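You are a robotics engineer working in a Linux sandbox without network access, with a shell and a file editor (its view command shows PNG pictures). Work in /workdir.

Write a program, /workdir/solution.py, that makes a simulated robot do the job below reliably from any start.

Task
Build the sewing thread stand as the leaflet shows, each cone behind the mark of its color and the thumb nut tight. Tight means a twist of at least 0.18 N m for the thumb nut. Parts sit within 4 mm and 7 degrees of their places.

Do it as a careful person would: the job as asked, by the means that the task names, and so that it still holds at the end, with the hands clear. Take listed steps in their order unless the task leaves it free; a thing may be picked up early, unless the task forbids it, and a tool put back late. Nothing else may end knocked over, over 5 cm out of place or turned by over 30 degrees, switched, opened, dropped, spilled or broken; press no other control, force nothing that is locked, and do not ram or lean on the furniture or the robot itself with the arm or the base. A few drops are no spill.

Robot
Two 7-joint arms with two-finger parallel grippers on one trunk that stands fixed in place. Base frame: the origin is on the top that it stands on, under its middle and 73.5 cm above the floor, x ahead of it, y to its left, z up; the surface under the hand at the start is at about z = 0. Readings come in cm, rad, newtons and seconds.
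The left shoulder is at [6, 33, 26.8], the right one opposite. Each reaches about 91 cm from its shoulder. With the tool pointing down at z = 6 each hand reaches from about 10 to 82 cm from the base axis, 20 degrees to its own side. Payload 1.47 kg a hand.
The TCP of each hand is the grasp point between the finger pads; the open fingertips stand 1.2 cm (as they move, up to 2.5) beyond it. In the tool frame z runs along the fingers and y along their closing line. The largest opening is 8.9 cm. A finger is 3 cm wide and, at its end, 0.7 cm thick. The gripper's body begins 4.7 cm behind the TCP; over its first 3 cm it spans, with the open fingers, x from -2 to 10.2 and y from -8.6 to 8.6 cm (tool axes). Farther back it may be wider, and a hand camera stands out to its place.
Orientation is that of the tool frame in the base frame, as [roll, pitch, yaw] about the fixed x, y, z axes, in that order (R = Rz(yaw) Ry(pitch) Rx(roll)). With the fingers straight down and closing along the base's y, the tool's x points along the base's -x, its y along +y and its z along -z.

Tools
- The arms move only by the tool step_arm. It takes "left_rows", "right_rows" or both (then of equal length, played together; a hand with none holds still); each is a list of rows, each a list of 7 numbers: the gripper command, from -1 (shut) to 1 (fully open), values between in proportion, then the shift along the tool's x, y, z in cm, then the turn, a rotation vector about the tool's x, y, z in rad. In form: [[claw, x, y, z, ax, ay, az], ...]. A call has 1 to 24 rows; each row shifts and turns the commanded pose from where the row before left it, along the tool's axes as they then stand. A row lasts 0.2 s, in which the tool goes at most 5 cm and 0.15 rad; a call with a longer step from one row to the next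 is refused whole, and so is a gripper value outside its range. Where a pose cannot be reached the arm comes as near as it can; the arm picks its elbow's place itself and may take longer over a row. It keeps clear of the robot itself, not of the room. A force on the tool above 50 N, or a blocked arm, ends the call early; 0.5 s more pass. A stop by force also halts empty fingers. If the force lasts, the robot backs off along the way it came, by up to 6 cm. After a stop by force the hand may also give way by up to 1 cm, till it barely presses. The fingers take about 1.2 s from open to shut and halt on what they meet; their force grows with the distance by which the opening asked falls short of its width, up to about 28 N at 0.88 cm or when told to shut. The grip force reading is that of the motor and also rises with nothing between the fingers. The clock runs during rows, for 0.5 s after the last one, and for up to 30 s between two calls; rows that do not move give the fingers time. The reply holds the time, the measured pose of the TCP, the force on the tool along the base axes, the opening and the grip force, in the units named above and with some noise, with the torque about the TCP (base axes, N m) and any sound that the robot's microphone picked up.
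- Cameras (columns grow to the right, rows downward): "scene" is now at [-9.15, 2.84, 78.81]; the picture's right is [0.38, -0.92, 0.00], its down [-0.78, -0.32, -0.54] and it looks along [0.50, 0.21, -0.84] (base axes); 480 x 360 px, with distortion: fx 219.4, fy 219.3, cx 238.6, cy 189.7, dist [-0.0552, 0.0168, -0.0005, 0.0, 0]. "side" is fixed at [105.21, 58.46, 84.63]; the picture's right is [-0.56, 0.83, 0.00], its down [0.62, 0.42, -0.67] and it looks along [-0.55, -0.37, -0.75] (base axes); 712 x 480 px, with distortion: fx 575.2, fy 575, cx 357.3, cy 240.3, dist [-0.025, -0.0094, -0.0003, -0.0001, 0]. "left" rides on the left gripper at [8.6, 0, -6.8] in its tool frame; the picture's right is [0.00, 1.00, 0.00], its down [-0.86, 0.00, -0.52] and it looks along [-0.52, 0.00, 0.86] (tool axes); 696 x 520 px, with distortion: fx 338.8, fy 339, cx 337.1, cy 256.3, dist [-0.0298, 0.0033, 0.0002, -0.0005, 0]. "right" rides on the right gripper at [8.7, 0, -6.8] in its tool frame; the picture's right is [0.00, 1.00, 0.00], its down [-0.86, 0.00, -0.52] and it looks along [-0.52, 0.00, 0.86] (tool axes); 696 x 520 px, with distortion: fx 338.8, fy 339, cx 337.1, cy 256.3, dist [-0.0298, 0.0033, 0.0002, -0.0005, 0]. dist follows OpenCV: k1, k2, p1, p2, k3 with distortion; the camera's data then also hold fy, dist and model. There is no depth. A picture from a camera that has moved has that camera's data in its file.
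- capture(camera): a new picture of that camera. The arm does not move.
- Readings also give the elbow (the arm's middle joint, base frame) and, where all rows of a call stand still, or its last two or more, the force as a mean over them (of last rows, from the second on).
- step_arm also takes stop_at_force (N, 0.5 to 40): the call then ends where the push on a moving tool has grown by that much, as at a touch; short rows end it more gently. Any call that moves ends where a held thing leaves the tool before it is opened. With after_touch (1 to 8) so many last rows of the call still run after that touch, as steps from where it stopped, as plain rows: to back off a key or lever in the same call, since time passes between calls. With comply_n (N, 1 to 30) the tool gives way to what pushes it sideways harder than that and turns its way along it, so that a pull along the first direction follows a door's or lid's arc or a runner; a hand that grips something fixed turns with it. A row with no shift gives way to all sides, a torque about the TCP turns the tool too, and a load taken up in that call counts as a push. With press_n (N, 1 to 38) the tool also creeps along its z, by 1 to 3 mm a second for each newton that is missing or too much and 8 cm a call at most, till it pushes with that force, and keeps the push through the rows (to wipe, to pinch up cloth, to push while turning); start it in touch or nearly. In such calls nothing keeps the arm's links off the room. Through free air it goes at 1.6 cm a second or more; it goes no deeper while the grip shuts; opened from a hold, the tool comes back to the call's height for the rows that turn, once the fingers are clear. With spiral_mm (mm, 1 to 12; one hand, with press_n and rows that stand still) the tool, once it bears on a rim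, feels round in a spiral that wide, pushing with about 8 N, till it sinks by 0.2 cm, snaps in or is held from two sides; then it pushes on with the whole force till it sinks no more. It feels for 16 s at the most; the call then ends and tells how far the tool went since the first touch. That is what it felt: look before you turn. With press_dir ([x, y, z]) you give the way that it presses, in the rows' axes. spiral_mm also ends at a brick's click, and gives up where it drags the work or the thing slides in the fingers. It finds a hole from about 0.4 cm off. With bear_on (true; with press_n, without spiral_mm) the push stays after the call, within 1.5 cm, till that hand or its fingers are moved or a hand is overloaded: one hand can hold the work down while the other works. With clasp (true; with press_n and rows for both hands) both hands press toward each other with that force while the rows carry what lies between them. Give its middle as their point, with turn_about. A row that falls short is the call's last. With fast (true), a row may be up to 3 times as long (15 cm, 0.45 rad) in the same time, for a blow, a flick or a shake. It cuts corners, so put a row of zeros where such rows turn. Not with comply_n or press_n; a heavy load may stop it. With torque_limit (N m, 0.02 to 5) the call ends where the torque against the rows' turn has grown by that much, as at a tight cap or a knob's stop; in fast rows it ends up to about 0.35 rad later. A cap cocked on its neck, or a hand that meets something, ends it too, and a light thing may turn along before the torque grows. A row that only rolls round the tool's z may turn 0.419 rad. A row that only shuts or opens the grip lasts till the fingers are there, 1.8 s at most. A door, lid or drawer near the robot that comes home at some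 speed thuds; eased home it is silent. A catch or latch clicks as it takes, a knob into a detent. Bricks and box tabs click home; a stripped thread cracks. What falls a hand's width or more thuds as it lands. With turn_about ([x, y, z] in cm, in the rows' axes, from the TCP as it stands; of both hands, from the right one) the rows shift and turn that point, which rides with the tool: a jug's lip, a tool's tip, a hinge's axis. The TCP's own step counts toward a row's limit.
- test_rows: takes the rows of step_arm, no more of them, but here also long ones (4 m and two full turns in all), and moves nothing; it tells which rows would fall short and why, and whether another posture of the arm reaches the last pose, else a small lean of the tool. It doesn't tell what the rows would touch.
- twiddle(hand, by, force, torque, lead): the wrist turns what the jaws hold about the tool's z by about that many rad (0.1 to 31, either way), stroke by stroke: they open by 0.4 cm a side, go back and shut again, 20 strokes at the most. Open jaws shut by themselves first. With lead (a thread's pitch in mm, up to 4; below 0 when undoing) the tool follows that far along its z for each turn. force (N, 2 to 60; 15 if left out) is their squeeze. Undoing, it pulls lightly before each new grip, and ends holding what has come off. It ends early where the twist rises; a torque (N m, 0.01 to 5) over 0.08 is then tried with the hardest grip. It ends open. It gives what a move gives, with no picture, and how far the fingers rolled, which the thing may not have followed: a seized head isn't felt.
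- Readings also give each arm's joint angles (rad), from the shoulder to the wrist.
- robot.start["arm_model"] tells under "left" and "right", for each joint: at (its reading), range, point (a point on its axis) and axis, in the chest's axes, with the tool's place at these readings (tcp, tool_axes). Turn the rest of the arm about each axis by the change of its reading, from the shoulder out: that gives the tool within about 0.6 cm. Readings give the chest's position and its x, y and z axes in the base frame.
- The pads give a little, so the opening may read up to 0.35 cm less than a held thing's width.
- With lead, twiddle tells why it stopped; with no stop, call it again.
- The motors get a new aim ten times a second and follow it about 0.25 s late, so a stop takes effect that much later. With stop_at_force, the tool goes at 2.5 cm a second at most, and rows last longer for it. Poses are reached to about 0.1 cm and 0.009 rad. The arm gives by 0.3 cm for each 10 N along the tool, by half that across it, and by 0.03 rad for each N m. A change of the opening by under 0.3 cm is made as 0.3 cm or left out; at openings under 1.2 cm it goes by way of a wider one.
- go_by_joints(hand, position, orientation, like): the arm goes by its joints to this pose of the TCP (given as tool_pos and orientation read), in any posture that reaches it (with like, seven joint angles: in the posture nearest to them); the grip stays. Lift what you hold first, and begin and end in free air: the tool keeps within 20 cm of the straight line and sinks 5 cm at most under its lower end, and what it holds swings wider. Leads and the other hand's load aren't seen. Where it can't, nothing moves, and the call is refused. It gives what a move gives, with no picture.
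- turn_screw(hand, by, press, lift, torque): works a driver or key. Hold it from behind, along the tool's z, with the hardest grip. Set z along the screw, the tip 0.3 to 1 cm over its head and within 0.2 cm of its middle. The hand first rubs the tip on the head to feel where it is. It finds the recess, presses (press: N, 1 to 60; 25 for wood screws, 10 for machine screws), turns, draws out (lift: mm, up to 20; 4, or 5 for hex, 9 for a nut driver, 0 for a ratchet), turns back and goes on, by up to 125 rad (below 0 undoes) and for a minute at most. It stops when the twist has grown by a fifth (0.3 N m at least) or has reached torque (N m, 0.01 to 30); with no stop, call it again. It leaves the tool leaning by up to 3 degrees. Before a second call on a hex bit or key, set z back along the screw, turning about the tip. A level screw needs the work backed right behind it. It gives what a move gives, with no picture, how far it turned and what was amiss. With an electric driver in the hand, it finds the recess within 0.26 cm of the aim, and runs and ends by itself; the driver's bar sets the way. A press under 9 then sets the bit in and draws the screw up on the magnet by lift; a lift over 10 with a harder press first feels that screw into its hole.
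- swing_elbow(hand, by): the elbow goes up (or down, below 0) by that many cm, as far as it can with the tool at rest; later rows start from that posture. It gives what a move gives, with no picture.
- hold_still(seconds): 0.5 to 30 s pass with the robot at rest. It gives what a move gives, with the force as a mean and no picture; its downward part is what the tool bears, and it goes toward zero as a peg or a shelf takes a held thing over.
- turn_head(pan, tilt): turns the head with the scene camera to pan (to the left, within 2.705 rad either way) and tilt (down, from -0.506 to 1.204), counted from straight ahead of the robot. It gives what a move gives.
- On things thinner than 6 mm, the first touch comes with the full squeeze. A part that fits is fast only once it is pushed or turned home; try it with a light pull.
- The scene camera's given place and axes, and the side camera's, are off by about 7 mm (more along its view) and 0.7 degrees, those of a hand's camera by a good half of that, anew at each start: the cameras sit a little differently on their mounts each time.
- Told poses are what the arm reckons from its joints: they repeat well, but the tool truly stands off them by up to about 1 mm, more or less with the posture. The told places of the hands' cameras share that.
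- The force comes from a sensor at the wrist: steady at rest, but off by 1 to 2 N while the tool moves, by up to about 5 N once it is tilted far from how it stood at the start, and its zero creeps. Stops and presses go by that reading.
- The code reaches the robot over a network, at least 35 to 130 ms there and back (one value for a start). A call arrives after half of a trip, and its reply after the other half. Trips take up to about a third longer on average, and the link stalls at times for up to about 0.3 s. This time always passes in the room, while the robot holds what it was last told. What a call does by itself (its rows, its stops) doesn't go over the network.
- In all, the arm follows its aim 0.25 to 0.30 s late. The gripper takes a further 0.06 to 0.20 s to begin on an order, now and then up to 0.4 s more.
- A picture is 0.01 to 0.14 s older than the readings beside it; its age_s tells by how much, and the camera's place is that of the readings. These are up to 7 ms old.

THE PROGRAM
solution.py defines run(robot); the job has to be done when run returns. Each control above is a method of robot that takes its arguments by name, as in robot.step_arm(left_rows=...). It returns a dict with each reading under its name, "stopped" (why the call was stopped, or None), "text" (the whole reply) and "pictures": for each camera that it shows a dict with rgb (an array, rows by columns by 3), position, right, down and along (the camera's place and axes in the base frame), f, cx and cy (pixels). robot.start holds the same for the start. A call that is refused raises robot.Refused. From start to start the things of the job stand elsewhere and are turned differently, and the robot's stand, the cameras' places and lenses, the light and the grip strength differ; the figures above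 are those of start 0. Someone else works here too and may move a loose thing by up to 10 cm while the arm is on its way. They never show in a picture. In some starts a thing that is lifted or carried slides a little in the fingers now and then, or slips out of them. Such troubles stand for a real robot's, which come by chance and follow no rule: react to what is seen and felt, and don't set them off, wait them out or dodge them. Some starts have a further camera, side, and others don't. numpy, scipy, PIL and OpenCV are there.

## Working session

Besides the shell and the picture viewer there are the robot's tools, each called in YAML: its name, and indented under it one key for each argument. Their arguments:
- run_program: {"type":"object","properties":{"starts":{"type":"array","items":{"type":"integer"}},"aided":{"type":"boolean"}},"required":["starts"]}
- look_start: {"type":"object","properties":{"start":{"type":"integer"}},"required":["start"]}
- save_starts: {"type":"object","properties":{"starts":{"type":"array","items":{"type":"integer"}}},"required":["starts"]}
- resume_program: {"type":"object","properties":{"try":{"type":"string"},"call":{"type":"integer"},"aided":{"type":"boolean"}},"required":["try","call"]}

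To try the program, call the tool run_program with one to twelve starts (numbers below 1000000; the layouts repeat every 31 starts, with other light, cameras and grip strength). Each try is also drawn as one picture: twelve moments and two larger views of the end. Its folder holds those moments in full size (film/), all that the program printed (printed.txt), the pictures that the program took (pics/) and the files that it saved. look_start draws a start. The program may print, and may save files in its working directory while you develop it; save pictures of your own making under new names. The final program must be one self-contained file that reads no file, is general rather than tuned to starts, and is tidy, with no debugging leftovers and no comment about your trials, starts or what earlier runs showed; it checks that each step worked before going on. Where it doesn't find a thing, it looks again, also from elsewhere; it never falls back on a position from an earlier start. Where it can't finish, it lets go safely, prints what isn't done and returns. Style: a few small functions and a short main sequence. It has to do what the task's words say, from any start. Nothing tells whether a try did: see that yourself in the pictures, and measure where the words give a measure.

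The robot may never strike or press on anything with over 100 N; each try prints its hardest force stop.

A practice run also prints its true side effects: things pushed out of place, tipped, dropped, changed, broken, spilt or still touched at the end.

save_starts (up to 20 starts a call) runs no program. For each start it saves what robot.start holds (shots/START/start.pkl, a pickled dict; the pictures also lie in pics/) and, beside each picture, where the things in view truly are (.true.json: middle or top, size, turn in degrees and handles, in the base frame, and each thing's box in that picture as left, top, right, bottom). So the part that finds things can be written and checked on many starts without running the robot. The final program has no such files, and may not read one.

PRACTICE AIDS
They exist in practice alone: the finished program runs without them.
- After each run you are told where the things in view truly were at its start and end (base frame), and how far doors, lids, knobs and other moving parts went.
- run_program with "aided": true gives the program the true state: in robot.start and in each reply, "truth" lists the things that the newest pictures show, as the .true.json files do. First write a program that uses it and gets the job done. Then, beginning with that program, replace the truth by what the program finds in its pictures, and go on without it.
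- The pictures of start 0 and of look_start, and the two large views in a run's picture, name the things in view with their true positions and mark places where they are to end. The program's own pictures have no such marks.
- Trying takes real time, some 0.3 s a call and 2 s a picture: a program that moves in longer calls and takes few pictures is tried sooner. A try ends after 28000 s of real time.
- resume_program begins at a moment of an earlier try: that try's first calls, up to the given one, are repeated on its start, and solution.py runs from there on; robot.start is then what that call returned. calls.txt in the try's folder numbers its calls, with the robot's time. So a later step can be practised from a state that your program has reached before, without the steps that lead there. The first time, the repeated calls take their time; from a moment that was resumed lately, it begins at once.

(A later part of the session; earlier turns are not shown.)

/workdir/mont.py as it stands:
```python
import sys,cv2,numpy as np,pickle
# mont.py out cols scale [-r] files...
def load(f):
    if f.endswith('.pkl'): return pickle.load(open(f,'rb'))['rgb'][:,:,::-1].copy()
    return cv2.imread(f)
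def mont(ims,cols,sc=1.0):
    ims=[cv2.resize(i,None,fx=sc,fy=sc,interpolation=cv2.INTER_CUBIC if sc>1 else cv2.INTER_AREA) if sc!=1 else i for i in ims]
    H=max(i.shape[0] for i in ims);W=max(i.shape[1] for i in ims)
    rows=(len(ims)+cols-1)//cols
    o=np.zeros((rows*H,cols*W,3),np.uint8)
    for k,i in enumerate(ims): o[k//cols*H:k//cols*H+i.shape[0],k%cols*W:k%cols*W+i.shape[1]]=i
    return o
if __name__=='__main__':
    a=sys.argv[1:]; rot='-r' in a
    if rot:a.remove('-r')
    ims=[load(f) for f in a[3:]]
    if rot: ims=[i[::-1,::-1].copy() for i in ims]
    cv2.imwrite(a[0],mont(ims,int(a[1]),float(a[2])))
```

```bash
cd /workdir && cat src/i_steps.py src/z_debug.py
```

```text
# -------------------------------------------------------------------- steps

THREAD_PITCH, TIGHT = 1.25, 0.25
PATIENCE = 10    # setbacks at one step
HOPS = [np.zeros(6)] * 2 + [np.array([r * np.sin(a), r * np.cos(a), 0, 0, 0, 0.025 * np.sin(3 * a)])
                            for r, n in ((0.13, 5), (0.24, 5)) for a in np.arange(n) * 2.5 + 5 * r]


@dataclass(eq=False)
class Step:
    """A part of the stand and its place on the foot, or on the part of an earlier step."""
    name: str
    place: np.ndarray
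    onto: "Step" = None
    colour: str = ""

    def __str__(self):
        return f"{self.colour} {self.name}".strip()

    @property
    def level(self):
        """The height of the place over the foot's underside."""
        return self.place[2, 3] + (self.onto.level if self.onto else 0)

    @property
    def root(self):
        return self.onto.root if self.onto else self

    def takes(self, part):
        return (part.name, part.colour) == (self.name, self.colour)


def leaflet_steps(marks):
    """The parts in the leaflet's order; of three alike, the middle one first."""
    mast = Step("mast", shift(0, SOCKET_Y, PLATE_TOP))
    spindles = {marks[k]: Step("spindle", shift(BOSSES[k], 0, PLATE_TOP)) for k in (1, 0, 2)}
    holders = [Step("holder", shift(z=1.4), spindle) for spindle in spindles.values()]
    cones = [Step("cone", shift(z=1.9), spindle, colour) for colour, spindle in spindles.items()]
    guide = Step("guide", shift(z=SADDLE_FLOOR), mast)
    return [mast, *spindles.values(), *holders, *cones, guide, Step("nut", shift(z=1.5), guide)]


def place_of(bench, step, above=0.0):
    """The part's pose at its place, or on its way there; mast and spindles stand loose and may lean."""
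    foot = bench.foot.pose
    pose = upright(bench.fitted.get(step.onto, bench.foot).pose @ step.place @ shift(z=above), foot)
    return pose @ shift(z=step.level + above - (inv(foot) @ pose)[2, 3])


def is_seated(bench, step, pose):
    centre = shift(z=SEARCHES[step.name].shape.height / 2)
    offsets = [step_of(inv(place_of(bench, step) @ centre) @ pose @ heading @ centre)
               for heading in KINDS[step.name].turns]
    offset = min(offsets, key=lambda offset: norm(offset[3:]))
    lowest = -1.05 if step.name == "nut" else -0.35
    return norm(offset[:2]) < 0.4 and lowest < offset[2] < 0.33 and norm(offset[3:5]) < 0.12 and abs(offset[5]) < 0.14


def is_gone(bench, step, views):
    """Whether the views show that a fitted part is no longer in its place."""
    thing = bench.fitted[step]
    others = bench.around(thing)
    if not is_in_sight(thing.shape, thing.pose, views, others):
        return False
    pose = locate(thing.shape, views, thing.pose, (0.1, 0.1, 0.1, 0.02, 0.02, 0), others)
    return support(thing.shape, pose, views, others) < 0.5 * SEARCHES[thing.name].least \
        or not is_seated(bench, step, pose)


def check_fitted(bench, views):
    """Follow the foot, and count as loose again what has left its place on it."""
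    if not follow_foot(bench, views):
        for foot in find("foot", 1, views, [bench.leaflet]):
            bench.move_foot(foot.pose)
    for step in reversed(list(bench.fitted)):
        if is_gone(bench, step, views):
            bench.loose.append(bench.fitted.pop(step))


def check_loose(bench, views):
    """Keep the loose parts that are still about where they were."""
    for part in [part for part in bench.loose if part is not bench.arm.held]:
        seen, quality = fit_to(views, part.name, part.pose, bench.around(part))
        part.pose = seen.pose
        if quality < SEARCHES[part.name].least:
            bench.forget(part)


def check_place(bench, step, views):
    """A part that lies on or in the place of a step, confirmed from close by; as a list."""
    def found_in(some_views):
        guesses = [place_of(bench, step, above) for above in (0, 0.7, KINDS[step.name].depth)]
        fits = [fit_to(some_views, step.name, guess, bench.things) for guess in guesses]
        return pick(fits, 1, SEARCHES[step.name].least)

    hints = found_in(views)
    return hints and found_in(views_round(bench, middle(hints[0]), 25, 3))


def survey(bench):
    """Look the bench over again; where a part is missing, once more from other places."""
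    if not bench.arm.held:
        bench.arm.grip(FULL_GAP)
    for scatter in (0, 8):
        views = overview(bench, scatter)
        find_furniture(bench, views)
        check_fitted(bench, views)
        check_loose(bench, views)
        for step in bench.steps:
            if step not in bench.fitted and step.onto in (None, *bench.fitted) and bench.missing(step.name):
                bench.loose += check_place(bench, step, views)
        for name in [name for name in COUNTS for _ in range(bench.missing(name))]:
            bench.loose += hunt(bench, name, views)
        colour_cones(bench, views)
        if not any(map(bench.missing, COUNTS)):
            return


def next_step(bench):
    return next((step for step in bench.steps if step not in bench.fitted), None)


def goal_of(bench, step):
    turns = [heading for heading in KINDS[step.name].turns if heading[2, 2] > 0]
    return Goal(lambda grip: [place_of(bench, step) @ heading for heading in turns], KINDS[step.name].depth)


def take_part(bench, step):
    """Take the nearest part for a step. Where it cannot be put in directly, make room and look again."""
    place, goal = place_of(bench, step), goal_of(bench, step)
    parts = sorted(filter(step.takes, bench.loose), key=lambda part: norm(middle(part) - place[:3, 3]))
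    for part in parts:
        plan = plan_carry(bench.arm, part, goal, bench.things)
        if plan:
            return take(bench, part, plan)
        if make_room(bench, part, goal):
            raise Setback(f"the {step} could not be taken as it lay, so room was made")
    raise Lost(f"the {step} cannot be reached" if parts else f"no {step} was found")


def stacks_near(bench, part):
    """The loose parts and the stacks of fitted ones round a part, the nearest first."""
    stacks = [[other] for other in bench.loose if other is not part]
    stacks += [[bench.fitted[step] for step in bench.steps if step.root is root and step in bench.fitted]
               for root in bench.fitted if root is root.root]
    gaps = [norm((middle(stack[0]) - middle(part))[:2]) for stack in stacks]
    return [stacks[k] for k in np.argsort(gaps) if gaps[k] < 15]


def make_room(bench, part, goal):
    """Set aside a part that cannot be put in as it lies, or what is in the way; tells whether it did."""
    def is_free_without(stack, target):
        return bool(plan_carry(bench.arm, part, target, [thing for thing in bench.things if thing not in stack]))

    for stack in stacks_near(bench, part):
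        if stack[0] in bench.loose and is_free_without(stack, goal) and set_aside(bench, stack[0], part):
            return True
    anywhere = aside(bench, part, part, ANY_WAY)
    for _ in range(len(bench.steps) if is_free_without(bench.parts, anywhere) else 0):
        if set_aside(bench, part, part):
            return True
        stacks = sorted(stacks_near(bench, part), key=lambda stack: not is_free_without(stack, anywhere))
        if not any(set_aside(bench, stack[-1], part) for stack in stacks):
            break
    return False


def sight_place(bench, step, view):
    """Correct the pose of what the part of a step goes on."""
    post = bench.fitted.get(step.onto)
    foot_seen = step.name not in ("guide", "nut") and follow_foot(bench, [view])
    if post:
        wobble = (0.1, 0.1, 0.05, 0.01, 0.01, 0.03) if post.name == "guide" else (0.04, 0.04, 0.01, 0.025, 0.025, 0.05)
        sight(bench, [view], post, wobble)
        if not is_seated(bench, step.onto, post.pose):
            raise Lost(f"the {step.onto} has left its place", post)
    elif not foot_seen:
        raise Lost("the foot is not where it was")


def seat(bench, step, heading):
    """Thread the held part in and lower it home; where it lands on a rim, look again and hop aside."""
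    arm, kind = bench.arm, KINDS[step.name]
    centre_on(arm, place_of(bench, step, kind.depth + 1.0) @ heading)
    for hop in HOPS:
        entry = place_of(bench, step, kind.depth) @ heading @ frame(hop)
        place = place_of(bench, step) @ heading @ frame(hop / 2)
        if height_over(arm, entry) > -0.24:
            centre_on(arm, shift(z=0.35) @ entry)
            lower_to(arm, shift(z=-0.4) @ entry, 0.12, 4)
        else:
            centre_on(arm, shift(z=height_over(arm, place)) @ place)
        if height_over(arm, entry) < -0.24 and lower_to(arm, place, 0.25, 6) < kind.play:
            return
        arm.slide(shift(z=0.45) @ arm.pose)
        view = arm.look()
        check_grip(bench, view)
        with suppress(Lost):    # from here the part may hide its place
            sight_place(bench, step, view)
    raise Setback(f"the {step} did not go in")


def put_in(bench, step):
    """Fit a part to the stand and see that it sits in its place."""
    arm = bench.arm
    if arm.held and not step.takes(arm.held):
        put_away(bench)
    if not arm.held:
        take_part(bench, step)
    part = arm.held
    heading = inv(place_of(bench, step)) @ hover_by(bench, goal_of(bench, step))
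    view = arm.look()
    check_grip(bench, view)
    sight_place(bench, step, view)
    seat(bench, step, heading)
    let_go(arm)
    sight(bench, [arm.look()], part, (0.1, 0.1, 0.1, 0.04, 0.04, 0.03))
    if not is_seated(bench, step, part.pose):
        raise Lost(f"the {step} does not sit in its place", part)
    return part


def fit(bench, step):
    """Do one step; a part that slipped out over its place may be home already."""
    home = [part for part in filter(step.takes, bench.loose)
            if part is not bench.arm.held and is_seated(bench, step, part.pose)]
    part = home[0] if home else put_in(bench, step)
    if part.pose[2, 2] < 0:
        part.pose = part.pose @ flipped(part.shape)
    bench.loose.remove(part)
    bench.fitted[step] = part


def tighten(bench, step):
    """Turn the thumb nut down till it is tight on the guide arm."""
    arm, nut, grip = bench.arm, bench.fitted[step], KINDS["nut"].grips[0]
    nut.pose, grasp = upright(nut.pose, bench.foot.pose), grasp_pose(grip, 0)
    heading, _ = plan_take(arm, nut, grasp, grip.width + 2.0, bench.around(nut))
    if heading is None:
        raise Setback("the thumb nut cannot be reached from above")
    reach_for(bench, nut, heading @ grasp, grip.width + 2.0)
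    arm.slide(upright(nut.pose, bench.foot.pose) @ heading @ grasp, pace=0.3, force=8)
    for _ in range(4):
        arm.order("twiddle", hand=arm.side, by=31, lead=THREAD_PITCH, torque=TIGHT)
        if "rose to the torque" in arm.state["text"]:
            break
    else:
        raise Setback("the thumb nut does not get tight")
    let_go(arm)
    sight(bench, views_round(bench, middle(nut), 22, 2), nut, (0.1, 0.1, 0.6, 0.02, 0.02, 0))
    if (inv(place_of(bench, step.onto)) @ nut.pose)[2, 3] > GUIDE.height + 0.35:
        raise Setback("the thumb nut is not down on the guide arm")


def inspect(bench):
    """Look the finished stand over."""
    views = views_of_foot(bench, 36, 3)
    if not follow_foot(bench, views) or any(is_gone(bench, step, views) for step in bench.fitted):
        raise Lost("a part has left its place")


def build(bench):
    """Do what is still to do, in the leaflet's order."""
    if not bench.steps:
        bench.steps = leaflet_steps(get_ready(bench))
    while next_step(bench):
        fit(bench, next_step(bench))
    tighten(bench, bench.steps[-1])
    inspect(bench)


def recover(bench, setback):
    """After a setback: get the hand clear, set a part down for a new grip, and look everything over."""
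    arm = bench.arm
    arm.snags.append(arm.approach)
    if isinstance(setback, Lost):
        bench.forget(setback.thing)
    if isinstance(setback, NoWay) and arm.pose[2, 3] < 25:
        arm.slide(shift(z=6.0) @ arm.pose, pace=0.5, force=8)
    if arm.held:
        lift_clear(bench)
        if not isinstance(setback, Lost):
            put_away(bench)
    elif np.isinf(hand_crowding([arm.pose], FULL_GAP, bench.around(None))):
        let_go(arm)
    if bench.steps:
        survey(bench)


def give_up(bench):
    """Put down what the hand holds, get it clear and say what is not done."""
    arm = bench.arm
    for move in (lambda: arm.held and put_away(bench),
                 lambda: arm.held and lower_to(arm, shift(*arm.held.pose[:2, 3]), 0.5, 4),
                 lambda: let_go(arm)):
        try:
            move()
        except Setback as setback:
            print(f"While letting go: {setback}.")
    missing = [f"the {step} is not fitted" for step in bench.steps if step not in bench.fitted]
    print("Not done:", "; ".join(missing + ["the stand is not known to be tight and whole."]))


def run(robot):
    bench, setback, setbacks = Bench(robot), None, Counter()
    while max(setbacks.values(), default=0) < PATIENCE:
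        try:
            if setback:
                recover(bench, setback)
            build(bench)
            print("The thread stand is built and its thumb nut is tight.")
            return
        except Setback as error:
            setback = error.with_traceback(None)
            setbacks[next_step(bench)] += 1
            print(f"Setback: {error}.")
    give_up(bench)




# ======== debug layer (dev builds only)
import pickle as _pk, time as _tm, builtins as _bi, traceback as _tb, re as _re
np.set_printoptions(precision=2, suppress=True, linewidth=200)
_log = open("log.txt", "w"); _S = {"n": 0, "truth": [], "calls": 0, "bench": None, "short": []}
def _p(*a):
    b = _S["bench"]; _bi.print("[%d %.0fs]" % (_S["calls"], b.arm.state["time_s"] if b else 0), *a, file=_log, flush=True)
def print(*a):
    _p("PRINT", *a, "(sup %.2f v%d)" % (_S.get("sup", 0), _S["n"])); _bi.print("[%d]" % _S["calls"], *a)
class _Rob:
    def __init__(s, r): s.r = r; s.start = r.start; s.Refused = r.Refused
    def __getattr__(s, k):
        def f(**kw):
            _S["calls"] += 1
            o = getattr(s.r, k)(**kw)
            if "truth" in o and k == "capture": _S["truth"] = o["truth"]
            ex = [l for l in o["text"].split("\n") if not _re.match(r"(time_s|left_|right_|chest|head|left joints|right joints)", l) and l.strip() and k != "capture" and not l.startswith("truth")]
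            if o.get("stopped") or k == "twiddle" or any("sound" in l or "heard" in l for l in ex): _p("   ", k, "F", o.get("left_ft_force"), "gap", o.get("left_finger_gap"), "|".join(ex)[:400])
            return o
        return f
def _true(t):
    key = {"cone": "mini", "board": "parts board"}.get(t.name, t.name); c = middle(t)
    if t.name == "foot": c = (t.pose @ shift(0, -2.07, 1.8))[:3, 3]
    T = [x for x in _S["truth"] if key in x["name"]]
    if not T: return ""
    x = min(T, key=lambda x: norm(c - x["centre"])); return "err(mm) %s tilt %.1f/%s" % (((c - x["centre"]) * 10).round(1), tilt_between(t.pose, np.eye(4)), x["tilt"])
_look = Arm.look
def _l(self):
    cap = {}
    global View
    V0 = View
    def V(p, *a): cap["p"] = p; return V0(p, *a)
    View = V
    try: v = _look(self)
    finally: View = V0
    _S["n"] += 1; v.n = _S["n"]; p = dict(cap["p"]); p["rgb"] = cv2.imencode(".png", p["rgb"])[1]
    b = _S["bench"]
    _pk.dump(dict(p=p, tool=v.tool, mount=v.mount, gap=self.gap, truth=_S["truth"], held=self.held and b.things.index(self.held), things=[(t.name, t.pose, t.colour) for t in b.things]), open("v%03d.pkl" % v.n, "wb"))
    return v
Arm.look = _l
def _wrap(name, after=None, before=None):
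    f = globals()[name]
    def g(*a, **k):
        if before: before(*a, **k)
        t0 = _tm.process_time(); r = f(*a, **k)
        if after: after(r, *a, **k)
        if _tm.process_time() - t0 > 15 and name in ("find", "plan_carry", "hunt"): _p("slow", name, _tm.process_time() - t0)
        return r
    globals()[name] = g
_sup = support
def support(*a, **k):
    _S["sup"] = _sup(*a, **k); return _S["sup"]
def _b(bench, view, thing, *a): _S["was"] = thing.pose
_wrap("check_place", lambda r, bench, step, views: _p("  place", step, [(middle(t).round(1).tolist(), _true(t)) for t in r]))
_wrap("sight", lambda r, bench, views, thing, *a: _p("  sight v%d" % views[0].n, thing.name, "sup %.2f" % _S["sup"], "moved", step_of(inv(_S["was"]) @ thing.pose) * [10, 10, 10, 57, 57, 57], _true(thing)), _b)
_wrap("follow_foot", lambda r, bench, views: _p("  foot v%d" % views[0].n, r, "sup %.2f" % _S["sup"], "moved", step_of(inv(_S["was"]) @ bench.foot.pose) * [10, 10, 10, 57, 57, 57], _true(bench.foot)), lambda bench, views: _S.update(was=bench.foot.pose))
_wrap("find", lambda r, name, count, views, known, *a: _p("  find", name, count, [(t.pose[:3, 3].round(1).tolist(), round(tilt_between(t.pose, np.eye(4))), round(_sup(t.shape, t.pose, views, known), 2)) for t in r]))
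_wrap("calibrate_on_foot", lambda r, bench, views, g: _p("  calib", step_of(bench.arm.mount).round(3).tolist(), _true(bench.foot), np.array([_sup(FOOT, bench.foot.pose, [v]) for v in views])))
_wrap("lower_to", lambda r, arm, *a: _p("  lower %.2f" % r, "F", arm.state[arm.side + "_ft_force"], "gap", arm.gap))
_wrap("centre_on", lambda r, arm, pose: _p("  centre", (pose - arm.held.pose)[:3, 3] * 10, _S["calls"] - _S["c0"]), lambda arm, pose: _S.update(c0=_S["calls"]))
_wrap("take", lambda r, bench, *a: _p("  taken gap", bench.arm.gap), lambda bench, t, p: _p("TAKE left", t.name, t.colour, t.pose[:3, 3], "grip %d open %.1f hand %.0f tilt %.0f lean %.0f head %.0f" % ([g is p.grip for g in KINDS[t.name].grips].index(True), p.opening, 180 - tilt_between(t.pose @ p.heading @ p.grasp, np.eye(4)), tilt_between(t.pose, np.eye(4)), np.degrees(np.arctan2(p.grasp[2, 0], -p.grasp[2, 2])), np.degrees(np.arctan2(*(t.pose @ p.heading @ p.grasp)[[1, 0], 0])))))
_wrap("hover_by", lambda r, bench, goal: _p("PUT", bench.arm.held.name, r[:3, 3], "tilt %.0f hand %.0f" % (tilt_between(r, np.eye(4)), 180 - tilt_between(bench.arm.pose, np.eye(4)))))
_wrap("hunt", lambda r, bench, name, views: _p("HUNT", name, "v%d" % views[0].n, [(middle(t).round(1).tolist(), _true(t)) for t in r]))
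def _ff(r, name, views, *a):
    _p("   fallen", name, "v%d" % views[0].n, [(middle(t).round(1).tolist(), round(tilt_between(t.pose, np.eye(4))), round(float(q), 2)) for t, q in sorted(r, key=lambda f: -f[1])[:4]])
_wrap("fit_fallen", _ff)
_wrap("check_loose", lambda r, bench, views: _p("  loose v%d" % views[0].n, " ".join("%s%s" % (t.name[0], middle(t).round().astype(int).tolist()) for t in bench.loose), "missing", [n for n in COUNTS if bench.missing(n)]))
_wrap("plan_carry", lambda r, arm, t, goal, o: r is None and _p("   no plan", t.name, middle(t), "depth", goal.depth))
_wrap("check_grip", lambda r, bench, view: _p("  grip v%d" % view.n, "sup %.2f" % _sup(bench.arm.held.shape, bench.arm.held.pose, [view], bench.around(bench.arm.held)), "moved", step_of(inv(_S["was"]) @ bench.arm.held.pose) * [10, 10, 10, 57, 57, 57], _true(bench.arm.held)), lambda bench, view: _S.update(was=bench.arm.held.pose))
_wrap("is_gone", lambda r, bench, step, views: r and _p("  GONE", step, _S["sup"]))
_ca = Arm.carry
def _c(self, start, joints):
    _ca(self, start, joints); e = step_of(inv(self.pose) @ self.forward(joints)[0])
    if norm(e[:3]) > .6 or np.abs(self.joints - joints).max() > .8: _p("   carry off", e, self.joints - joints, self.forward(self.joints)[1][3] - self.forward(joints)[1][3])
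Arm.carry = _c
_sw = Arm.swing
def _s(self, pose, joints):
    try: _sw(self, pose, joints)
    except Setback as e: _p("   swing failed", pose[:3, 3], joints, e); raise
    e = step_of(inv(self.pose) @ pose)
    if norm(e[:3]) > .3 or np.abs(self.joints - joints).max() > .25: _p("   swing off", e, self.joints - joints)
Arm.swing = _s
_DROP = {}
#DROPS
_R = {"rows": None, "n": {}}
_lc = lift_clear
def lift_clear(bench):
    name = bench.arm.held.name; rng = _R.setdefault("rng", np.random.default_rng(int(abs(bench.arm.robot.start["pictures"]["left"]["rgb"].astype(int).sum())) + _DROP.get("seed", 0)))
    _R["rows"] = None
    p, most = _DROP.get(name, (0, 0))
    if _R["n"].get(name, 0) < most and rng.random() < p: _R["rows"] = int(rng.integers(3, 36))
    return _lc(bench)
_fo = Arm.follow
def _f(self, poses, force=None):
    if not self.held or _R["rows"] is None: return _fo(self, poses, force)
    k = _R["rows"]
    if k >= len(poses): _R["rows"] -= len(poses); return _fo(self, poses, force)
    _R["rows"] = None; name = self.held.name; _R["n"][name] = _R["n"].get(name, 0) + 1
    if k > 20: _fo(self, poses[:k - 5], force); poses = poses[k - 5:]; k = 5
    poses = poses[:k + 2]; claws = [-1.0] * k + [float(min(1, 2 * (self.gap + 0.9) / FULL_GAP - 1))] * 2
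    rows = [[c, *step_of(inv(a) @ b).tolist()] for c, a, b in zip(claws, [self.pose, *poses], poses)]
    self.order("step_arm", left_rows=rows + [[claws[-1], 0, 0, 0, 0, 0, 0]] * 2)
    _bi.print("[%d] TEST DROP" % _S["calls"], name, self.held.pose[:3, 3].round(0)); _p("TEST DROP", name, self.held.pose[:3, 3])
    th = self.held; self.grip(0); self.held = None; raise Lost("test drop", th)
Arm.follow = _f
_B = Bench.__init__
def _bi_(self, robot): _B(self, robot); _S["bench"] = self
Bench.__init__ = _bi_
_run = run
def run(robot):
    try: _run(_Rob(robot))
    except Exception: _p(_tb.format_exc()); _bi.print(_tb.format_exc()[-600:])
    import resource; _p("END cpu %.0f" % _tm.process_time(), "mem", resource.getrusage(0).ru_maxrss // 1024)
```

```bash
cd /workdir && ls runs dev && cat dev/lg.sh && cat dev/off.py dev/t8.py && grep -n -E 'TEST DROP|PRINT|HUNT' runs/017_start48/log.txt | cut -c1-200 | head -60
```

```text
dev:
ba.py
cal.pkl
cam.py
col.py
dims.py
dims2.py
dims3.py
e1.py
e2.py
e3.py
e4.py
e5.py
e6.py
e7.py
e8.py
kin.py
lg.sh
m0.pkl
off.py
sub.py
t1.py
t10.py
t11.py
t12.py
t13.pkl
t13.py
t14.py
t15.py
t2.py
t3.py
t4.py
t5.py
t6.py
t7.py
t8.py
t9.py
tri.py
v.py
x_lib.py
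z.py
z2.py
z3.py

runs:
003_start0
004_start0
005_start0
006_start0
007_start0
008_start7
009_start7
010_start7
011_start0
011_start1
011_start11
011_start15
011_start22
011_start24
011_start26
011_start28
011_start3
011_start30
011_start4
011_start6
012_start0
012_start4
012_start6
012_start7
013_start0
013_start11
013_start15
013_start16
013_start20
013_start4
013_start6
013_start7
014_start0
014_start15
014_start20
014_start4
015_start1
015_start22
015_start24
015_start26
015_start3
015_start30
016_start1
016_start22
016_start28
016_start3
016_start30
016_start9
017_start40
017_start41
017_start43
017_start44
017_start45
017_start48
#!/bin/sh
# lg.sh run from to
awk -v a=${2:-0} -v b=${3:-99999} '{n=substr($1,2)+0; if(n>=a&&n<=b) print}' runs/$1/log.txt | grep -v "force on the tool changed" | sed 's/np.float64//g; s/  */ /g' | cut -c1-${4:-170}
import sys,glob,pickle,time,os
exec(''.join(open(f).read() for f in sorted(glob.glob('/workdir/src/[a-y]_*.py'))),globals())
np.set_printoptions(precision=2,suppress=True,linewidth=220)
def tool_of(st,h='left'):
    T=np.eye(4);T[:3,:3]=Rotation.from_euler('xyz',st[h+'_orientation']).as_matrix();T[:3,3]=st[h+'_tool_pos'];return T
def cam_of(p):
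    T=np.eye(4);T[:3,:3]=Rotation.from_matrix(np.array([p['right'],p['down'],p['along']]).T).as_matrix();T[:3,3]=p['position'];return T
def load(f,mount=None):
    p=pickle.load(open(f,'rb'))
    if 'left_orientation' not in p['st']:
        m=frame([8.63,0,-6.75,-.4265,-.4243,1.5297]); t=shift(.01,.1,.03)@cam_of(p)@inv(m); return View(p,t,m if mount is None else mount,8.88)
    t=tool_of(p['st'])
    return View(p,t,inv(t)@cam_of(p) if mount is None else mount,p['st']['left_finger_gap'])
def draw(v,things,k=1,others=True,crop=None):
    im=v.rgb.clip(0,255).astype(np.uint8)[:,:,::-1].copy(); o=np.zeros(2)
    if crop is not None:
        c=v.project(np.eye(4),np.array([crop[0]],float))[0]; r=crop[1]; o=np.rint(c-r)
        im=cv2.warpAffine(im,np.array([[1,0,-o[0]],[0,1,-o[1]]],float),(2*r,2*r))
    im=cv2.resize(im,None,fx=k,fy=k,interpolation=cv2.INTER_CUBIC)
    for t in things:
        w=v.visible_edges(t.shape,t.pose,[x for x in things if x is not t and x.name not in('board','leaflet')] if others else [])
        px,n=v.trace(t.shape,t.pose,w); c=v.closeness(t.shape,t.pose,w,1.5)>0
        for p,ok in zip(px,c): cv2.circle(im,tuple(np.rint(((p-o+.5)*k-.5)*16).astype(int)),16 if k>1.5 else 10,(0,255,0) if ok else (255,0,255),-1,cv2.LINE_AA,4)
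    return im
sys.path.insert(0,'/workdir')
from mont import mont
SH=dict(table=TABLE,trunk=TRUNK,pillar=PILLAR,leaflet=LEAFLET,board=BOARD,foot=FOOT,**{k:SEARCHES[k].shape for k in KINDS})
def vload(run,n):
    d=pickle.load(open('/workdir/runs/%s/v%03d.pkl'%(run,n),'rb')); p=dict(d['p']); p['rgb']=cv2.imdecode(p['rgb'],1)
    v=View(p,d['tool'],d['mount'],d['gap']); v.things=[Thing(a,SH[a],b,c) for a,b,c in d['things']]; v.truth=d['truth']; v.held=d['held']; v.n=n
    return v
# stage 1 of the hunt on logged drops: run first_view name
exec(open('/workdir/dev/off.py').read())
for run,n0,name in [('013_start20',30,'spindle'),('013_start0',40,'holder')]+[(a,int(b),c) for a,b,c in (x.split(':') for x in sys.argv[1:])]:
    B=[vload(run,n) for n in range(1,10)]; ref=vload(run,16); V=[vload(run,n) for n in range(n0,n0+9)]
    for b in B: b.mount=ref.mount; b.contrast[b.covered_by(ref.things[7:])]=0
    known=V[0].things; hand=vload(run,n0-1).tool[:3,3]; lost=min([t for t in known if t.name==name],key=lambda t:norm(middle(t)-hand)); known=[t for t in known if t is not lost]
    t0=time.time(); news=[v.unexplained(known[7:],B) for v in V]; s=SEARCHES[name]; t1=time.time()
    G=standing_poses(s,V,known)[:3]; t2=time.time(); G+=sweep(s,news,busy_spots(s,news),s.fallen)[:12]; t3=time.time()
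    F=fit_fallen(name,V,news,G,known); print(run,name,len(s.fallen),'times',np.diff([t0,t1,t2,t3,time.time()]))
    for t,q in sorted(F,key=lambda f:-f[1])[:6]: print('  ',middle(t),'tilt %.0f q %.2f sup %.2f'%(tilt_between(t.pose,np.eye(4)),q,support(t.shape,t.pose,V,known)))
    print('  true',{(tuple(x['centre']),x['tilt']) for v in V for x in v.truth if {'cone':'mini'}.get(name,name) in x['name']})
    best=pick(F,1,0); ims=[]
    for v in news:
        im=draw(v,best); im[v.edge]=(0,0,255); ims.append(im)
    cv2.imwrite('pics/h_%s.png'%run,np.vstack([np.hstack(ims[i:i+3]) for i in (0,3,6)]))
105:[248 460s] PRINT Setback: the cone is not where it was. (sup 0.00 v45)
116:[286 543s] HUNT cone v46 [([77.2, 16.3, 4.5], 'err(mm) [ 0.7 -0.4 -0.3] tilt 0.0/0')]
163:[376 742s] TEST DROP guide [73.72 17.94 10.27]
164:[377 744s] PRINT Setback: the guide slipped out. (sup 0.89 v70)
173:[420 834s] HUNT guide v71 [([74.0, 19.9, 1.3], 'err(mm) [-0.2 -0.   0.1] tilt 0.8/0')]
195:[460 924s] TEST DROP nut [49.61  8.5  19.24]
196:[461 926s] PRINT Setback: the nut slipped out. (sup 0.93 v89)
207:[518 1042s] HUNT nut v90 [([29.6, 19.0, 2.1], 'err(mm) [222.7 188.8  12.6] tilt 177.1/0')]
213:[527 1078s] PRINT Setback: the nut is not where it was. (sup 0.40 v106)
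222:[570 1170s] HUNT nut v107 [([67.0, 8.3, 2.5], 'err(mm) [596.9  81.8  17.3] tilt 63.3/0')]
225:[576 1182s] PRINT Setback: the nut is not where it was. (sup 0.48 v119)
236:[634 1301s] HUNT nut v120 [([29.6, 18.9, 2.0], 'err(mm) [222.6 188.5  12.2] tilt 176.3/0')]
243:[641 1331s] PRINT Setback: the hand did not get to the nut. (sup 0.56 v135)
252:[684 1420s] HUNT nut v136 [([67.0, 8.7, 2.3], 'err(mm) [596.9  85.9  14.7] tilt 69.3/0')]
258:[695 1445s] PRINT Setback: the nut slipped out. (sup 0.34 v149)
269:[753 1561s] HUNT nut v150 [([33.5, 19.0, 2.0], 'err(mm) [261.9 189.1  12.4] tilt 174.5/0')]
275:[762 1598s] PRINT Setback: the nut is not where it was. (sup 0.43 v166)
286:[820 1718s] HUNT nut v167 [([33.3, 19.0, 2.0], 'err(mm) [260.1 188.8  12.4] tilt 175.1/0')]
292:[829 1750s] PRINT Setback: the nut is not where it was. (sup 0.34 v183)
301:[874 1846s] HUNT nut v184 [([66.4, 8.0, 2.2], 'err(mm) [590.8  79.2  14.5] tilt 67.0/0')]
310:[887 1891s] PRINT Setback: the nut did not come up. (sup 0.42 v197)
319:[930 1978s] HUNT nut v198 [([24.1, 19.0, 2.0], 'err(mm) [168.3 189.4  12.3] tilt 175.6/0')]
325:[939 2017s] PRINT Setback: the nut is not where it was. (sup 0.49 v211)
334:[982 2109s] HUNT nut v212 [([66.1, 8.2, 2.2], 'err(mm) [587.7  81.1  14.4] tilt 92.0/0')]
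340:[988 2130s] PRINT Setback: the nut is not where it was. (sup 0.45 v224)
341:[990 2136s] PRINT Not done: the nut is not fitted; the stand is not known to be tight and whole. (sup 0.45 v224)
```

```bash
cd /workdir && grep -n -E 'TEST DROP|PRINT|HUNT' runs/017_start43/log.txt | cut -c1-200 | head -60; du -sh runs; df -h /workdir | tail -1
```

```text
123:[274 529s] TEST DROP cone [32.38  9.92  5.42]
124:[275 531s] PRINT Setback: the cone slipped out. (sup 0.97 v49)
134:[315 616s] HUNT cone v50 [([33.3, 8.7, 4.5], 'err(mm) [ 0.7 -0.1  0.4] tilt 0.4/0')]
152:[350 684s] PRINT Setback: the cone is not where it was. (sup 0.00 v67)
161:[388 765s] HUNT cone v68 [([29.0, 15.0, 4.6], 'err(mm) [0.7 0.5 0.5] tilt 0.5/0')]
181:[427 846s] TEST DROP guide [72.75 14.03 11.51]
182:[428 847s] PRINT Setback: the guide slipped out. (sup 0.91 v85)
191:[471 935s] HUNT guide v86 [([73.4, 16.6, 1.4], 'err(mm) [ 0.5 -0.2  0.9] tilt 0.9/0')]
210:[506 1018s] TEST DROP nut [28.54  1.5  12.72]
211:[507 1020s] PRINT Setback: the nut slipped out. (sup 0.87 v103)
220:[550 1106s] HUNT nut v104 [([67.0, 8.8, 3.2], 'err(mm) [400.  259.3  23.6] tilt 79.7/180')]
223:[556 1118s] PRINT Setback: the nut is not where it was. (sup 0.24 v116)
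234:[614 1234s] HUNT nut v117 [([29.5, 19.0, 2.1], 'err(mm) [ 25.2 360.8  13. ] tilt 178.8/180')]
241:[623 1267s] PRINT Setback: the nut is not where it was. (sup 0.46 v133)
250:[666 1357s] HUNT nut v134 [([67.0, 8.1, 2.5], 'err(mm) [399.6 251.6  16.7] tilt 107.2/180')]
256:[672 1378s] PRINT Setback: the nut is not where it was. (sup 0.41 v146)
267:[730 1491s] HUNT nut v147 [([29.5, 18.9, 2.0], 'err(mm) [ 24.6 360.1  12.2] tilt 174.4/180')]
273:[739 1526s] PRINT Setback: the nut is not where it was. (sup 0.29 v163)
282:[782 1613s] HUNT nut v164 [([67.0, 8.4, 2.5], 'err(mm) [399.7 254.9  17.1] tilt 114.2/180')]
287:[788 1630s] PRINT Setback: the nut is not where it was. (sup 0.41 v176)
298:[846 1745s] HUNT nut v177 [([29.5, 19.0, 2.1], 'err(mm) [ 24.7 360.9  12.9] tilt 178.4/180')]
304:[855 1780s] PRINT Setback: the nut is not where it was. (sup 0.37 v193)
315:[913 1898s] HUNT nut v194 [([24.9, 18.9, 2.1], 'err(mm) [-21.  360.2  12.8] tilt 175.7/180')]
321:[922 1934s] PRINT Setback: the nut is not where it was. (sup 0.35 v210)
332:[980 2046s] HUNT nut v211 [([24.9, 18.9, 2.1], 'err(mm) [-20.8 360.1  12.6] tilt 175.6/180')]
340:[990 2088s] PRINT Setback: the fingers did not close on the nut. (sup 0.52 v227)
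348:[1024 2169s] PRINT Setback: the nut is not where it was. (sup 0.49 v237)
349:[1026 2175s] PRINT Not done: the nut is not fitted; the stand is not known to be tight and whole. (sup 0.49 v237)
5.2G	runs
/dev/vda        252G  6.8G   75G   9% /
```

```bash
cd /workdir && for d in runs/01[1-7]_*; do echo -n "$d: "; grep -E 'TEST DROP|PRINT' $d/log.txt 2>/dev/null | awk '/TEST DROP/{skip=1; next} {if(skip){skip=0; next}; print}' | grep -E 'slipped|slid' | sed -E 's/.*PRINT (Setback: )?the ([a-z]+) (slipped|slid).*/\2-\3/' | tr '\n' ' '; echo; done
```

```text
runs/011_start0: 
runs/011_start1: 
runs/011_start11: 
runs/011_start15: 
runs/011_start22: 
runs/011_start24: 
runs/011_start26: 
runs/011_start28: 
runs/011_start3: 
runs/011_start30: 
runs/011_start4: 
runs/011_start6: 
runs/012_start0: guide-slipped 
runs/012_start4: 
runs/012_start6: cone-slipped 
runs/012_start7: 
runs/013_start0: holder-slipped 
runs/013_start11: guide-slipped 
runs/013_start15: 
runs/013_start16: 
runs/013_start20: spindle-slipped 
runs/013_start4: 
runs/013_start6: 
runs/013_start7: 
runs/014_start0: spindle-slipped 
runs/014_start15: guide-slipped 
runs/014_start20: cone-slipped 
runs/014_start4: cone-slipped cone-slipped 
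runs/015_start1: 
runs/015_start22: 
runs/015_start24: 
runs/015_start26: spindle-slipped cone-slipped 
runs/015_start3: 
runs/015_start30: spindle-slipped 
runs/016_start1: 
runs/016_start22: 
runs/016_start28: 
runs/016_start3: 
runs/016_start30: 
runs/016_start9: 
runs/017_start40: spindle-slipped spindle-slipped nut-slipped 
runs/017_start41: cone-slipped guide-slipped guide-slipped mast-slipped 
runs/017_start43: 
runs/017_start44: 
runs/017_start45: 
runs/017_start48: nut-slipped 
```

```bash
cd /workdir && ls runs/017_start48 | head -30; ls runs/017_start48/film
```

```text
calls.txt
film
film.png
log.txt
pics
printed.txt
solution.py
v001.pkl
v002.pkl
v003.pkl
v004.pkl
v005.pkl
v006.pkl
v007.pkl
v008.pkl
v009.pkl
v010.pkl
v011.pkl
v012.pkl
v013.pkl
v014.pkl
v015.pkl
v016.pkl
v017.pkl
v018.pkl
v019.pkl
v020.pkl
v021.pkl
v022.pkl
v023.pkl
00_0s.png
01_81s.png
02_125s.png
03_207s.png
04_328s.png
05_459s.png
06_735s.png
07_958s.png
08_1181s.png
09_1477s.png
10_1738s.png
11_2136s.png
```

```bash
cd /workdir && grep -n -E 'TEST DROP|PRINT|HUNT|TAKE|PUT' runs/017_start41/log.txt | cut -c1-170 | tail -62
```

```text
166:[414 792s] HUNT cone v77 [([32.7, 6.6, 4.4], 'err(mm) [-0.2 -0.3 -0.7] tilt 0.3/0')]
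168:[414 792s] TAKE left cone blue [32.68  6.55  0.81] grip 0 open 5.8 hand 20 tilt 0 lean 20 head 45
172:[426 820s] TEST DROP cone [35.52 10.55 10.23]
173:[427 822s] PRINT Setback: the cone slipped out. (sup 0.98 v90)
183:[470 905s] HUNT cone v91 [([31.9, 14.7, 2.8], 'err(mm) [-0.6  0.5 -0.4] tilt 94.4/95')]
185:[470 905s] TAKE left cone blue [33.86 11.69  3.04] grip 3 open 5.7 hand 4 tilt 94 lean 90 head 122
188:[477 924s] PRINT Setback: the hand did not get to the cone. (sup 0.83 v103)
193:[506 962s] TAKE left cone blue [33.86 11.67  3.1 ] grip 4 open 6.1 hand 21 tilt 94 lean 80 head 125
197:[520 1016s] PUT cone [41.46 12.75  4.16] tilt 0 hand 80
207:[531 1036s] TAKE left cone red [24.51  8.52  0.93] grip 0 open 5.8 hand 20 tilt 0 lean 20 head 60
211:[546 1077s] PUT cone [58.37 12.65  4.14] tilt 0 hand 20
221:[557 1099s] TAKE left guide  [74.48 23.55  2.1 ] grip 0 open 4.2 hand 11 tilt 4 lean 10 head -1
226:[571 1122s] PRINT Setback: the guide slipped out. (sup 0.89 v122)
235:[614 1212s] HUNT guide v123 [([66.3, 11.1, 3.1], 'err(mm) [-1.  -0.8 -1. ] tilt 10.5/11')]
237:[614 1212s] TAKE left guide  [66.32 11.05  2.71] grip 0 open 4.2 hand 1 tilt 10 lean 10 head 96
241:[628 1244s] PUT guide [49.94  6.65 15.74] tilt 0 hand 10
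254:[645 1268s] TAKE left nut  [18.01 22.11  0.95] grip 0 open 4.8 hand 22 tilt 2 lean -20 head -45
259:[658 1296s] TEST DROP nut [33.98  3.71 16.07]
260:[659 1298s] PRINT Setback: the nut slipped out. (sup 0.79 v141)
269:[703 1385s] HUNT nut v142 [([42.1, 2.7, 0.9], 'err(mm) [-0.4 -0.7  0.5] tilt 3.0/0')]
277:[703 1385s] TAKE left guide  [50.    6.75 15.83] grip 1 open 4.2 hand 1 tilt 1 lean 0 head 180
282:[716 1431s] PRINT Setback: the guide slipped out. (sup 0.91 v155)
291:[759 1515s] HUNT guide v156 [([54.8, 29.3, 0.9], 'err(mm) [-0.3 -0.2 -0.5] tilt 5.3/170')]
293:[759 1515s] TAKE left guide  [54.78 29.24  0.55] grip 1 open 4.2 hand 5 tilt 5 lean 0 head 167
298:[774 1573s] PUT guide [49.95  6.72 15.76] tilt 0 hand 0
312:[784 1590s] TAKE left guide  [49.9   6.62 15.79] grip 1 open 4.2 hand 1 tilt 1 lean 0 head 180
318:[794 1626s] PUT guide [49.98 24.02  1.16] tilt 0 hand 0
323:[798 1638s] TAKE left nut  [42.06  2.82  0.03] grip 0 open 3.6 hand 28 tilt 2 lean 20 head -78
327:[808 1658s] PRINT Setback: the fingers did not close on the nut. (sup 0.77 v175)
336:[851 1747s] HUNT nut v176 [([44.0, 1.0, 0.8], 'err(mm) [-1.   0.1  0.2] tilt 1.2/0')]
338:[851 1747s] TAKE left guide  [50.11 24.17  0.9 ] grip 1 open 4.2 hand 1 tilt 1 lean 0 head -150
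342:[865 1777s] PUT guide [49.9   6.65 15.75] tilt 0 hand 1
357:[876 1795s] TAKE left guide  [49.95  6.7  15.77] grip 1 open 4.2 hand 1 tilt 1 lean 0 head -180
361:[886 1826s] PUT guide [58.98 24.    1.15] tilt 0 hand 0
369:[890 1837s] TAKE left mast  [49.97  6.69  2.28] grip 0 open 4.9 hand 0 tilt 0 lean 0 head -180
373:[904 1883s] PUT mast [43.98 24.02  1.14] tilt 0 hand 0
378:[908 1895s] TAKE left nut  [44.01  0.99  0.02] grip 0 open 3.6 hand 27 tilt 1 lean 20 head -78
382:[917 1914s] PRINT Setback: the fingers did not close on the nut. (sup 0.87 v197)
387:[946 1954s] TAKE left mast  [44.04 24.05  0.91] grip 0 open 4.9 hand 0 tilt 0 lean 0 head 59
391:[958 1993s] PUT mast [49.94  6.7   2.27] tilt 0 hand 1
400:[972 2013s] TAKE left guide  [59.15 24.12  0.91] grip 1 open 4.2 hand 1 tilt 1 lean 0 head -150
404:[985 2037s] PUT guide [50.05  6.76 15.76] tilt 0 hand 0
428:[1008 2067s] TAKE left guide  [49.93  6.65 15.72] grip 1 open 4.2 hand 1 tilt 1 lean 0 head -179
432:[1018 2099s] PUT guide [58.99 23.99  1.18] tilt 0 hand 0
439:[1022 2111s] TAKE left mast  [50.    6.75  2.3 ] grip 0 open 4.9 hand 0 tilt 0 lean 0 head -180
443:[1032 2140s] PRINT Setback: the mast slipped out. (sup 0.86 v220)
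449:[1069 2209s] TAKE left guide  [59.1  24.05  0.93] grip 1 open 4.2 hand 1 tilt 1 lean 0 head -150
453:[1082 2238s] PUT guide [49.93  6.63 15.75] tilt 0 hand 0
468:[1096 2259s] TAKE left guide  [50.14  6.71 15.8 ] grip 1 open 4.2 hand 1 tilt 1 lean 0 head 1
472:[1107 2297s] PUT guide [55.99 23.99  1.14] tilt 0 hand 0
480:[1111 2309s] TAKE left cone blue [41.43 12.84  4.23] grip 0 open 5.8 hand 20 tilt 0 lean 20 head 15
484:[1126 2359s] PUT cone [40.99 24.02  1.12] tilt 0 hand 20
489:[1130 2370s] TAKE left nut  [42.77  0.41  0.39] grip 0 open 3.6 hand 11 tilt 13 lean 20 head 82
493:[1144 2403s] PUT nut [28.96  8.04  1.1 ] tilt 0 hand 20
496:[1148 2414s] PRINT Setback: the nut could not be taken as it lay, so room was made. (sup 0.78 v242)
501:[1177 2449s] TAKE left cone blue [41.15 24.15  0.9 ] grip 0 open 5.8 hand 20 tilt 0 lean 20 head -120
506:[1190 2494s] PUT cone [41.47 12.73  4.17] tilt 0 hand 20
516:[1202 2515s] TAKE left guide  [56.12 24.11  0.91] grip 1 open 4.2 hand 1 tilt 1 lean 0 head -150
520:[1216 2545s] PUT guide [50.04  6.72 15.73] tilt 0 hand 0
533:[1235 2570s] TAKE left nut  [29.02  8.1   0.94] grip 0 open 4.8 hand 2 tilt 2 lean 0 head -60
537:[1248 2596s] PUT nut [50.08  6.71 17.23] tilt 0 hand 0
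555:[1286 2814s] PRINT The thread stand is built and its thumb nut is tight. (sup 0.90 v271)
```

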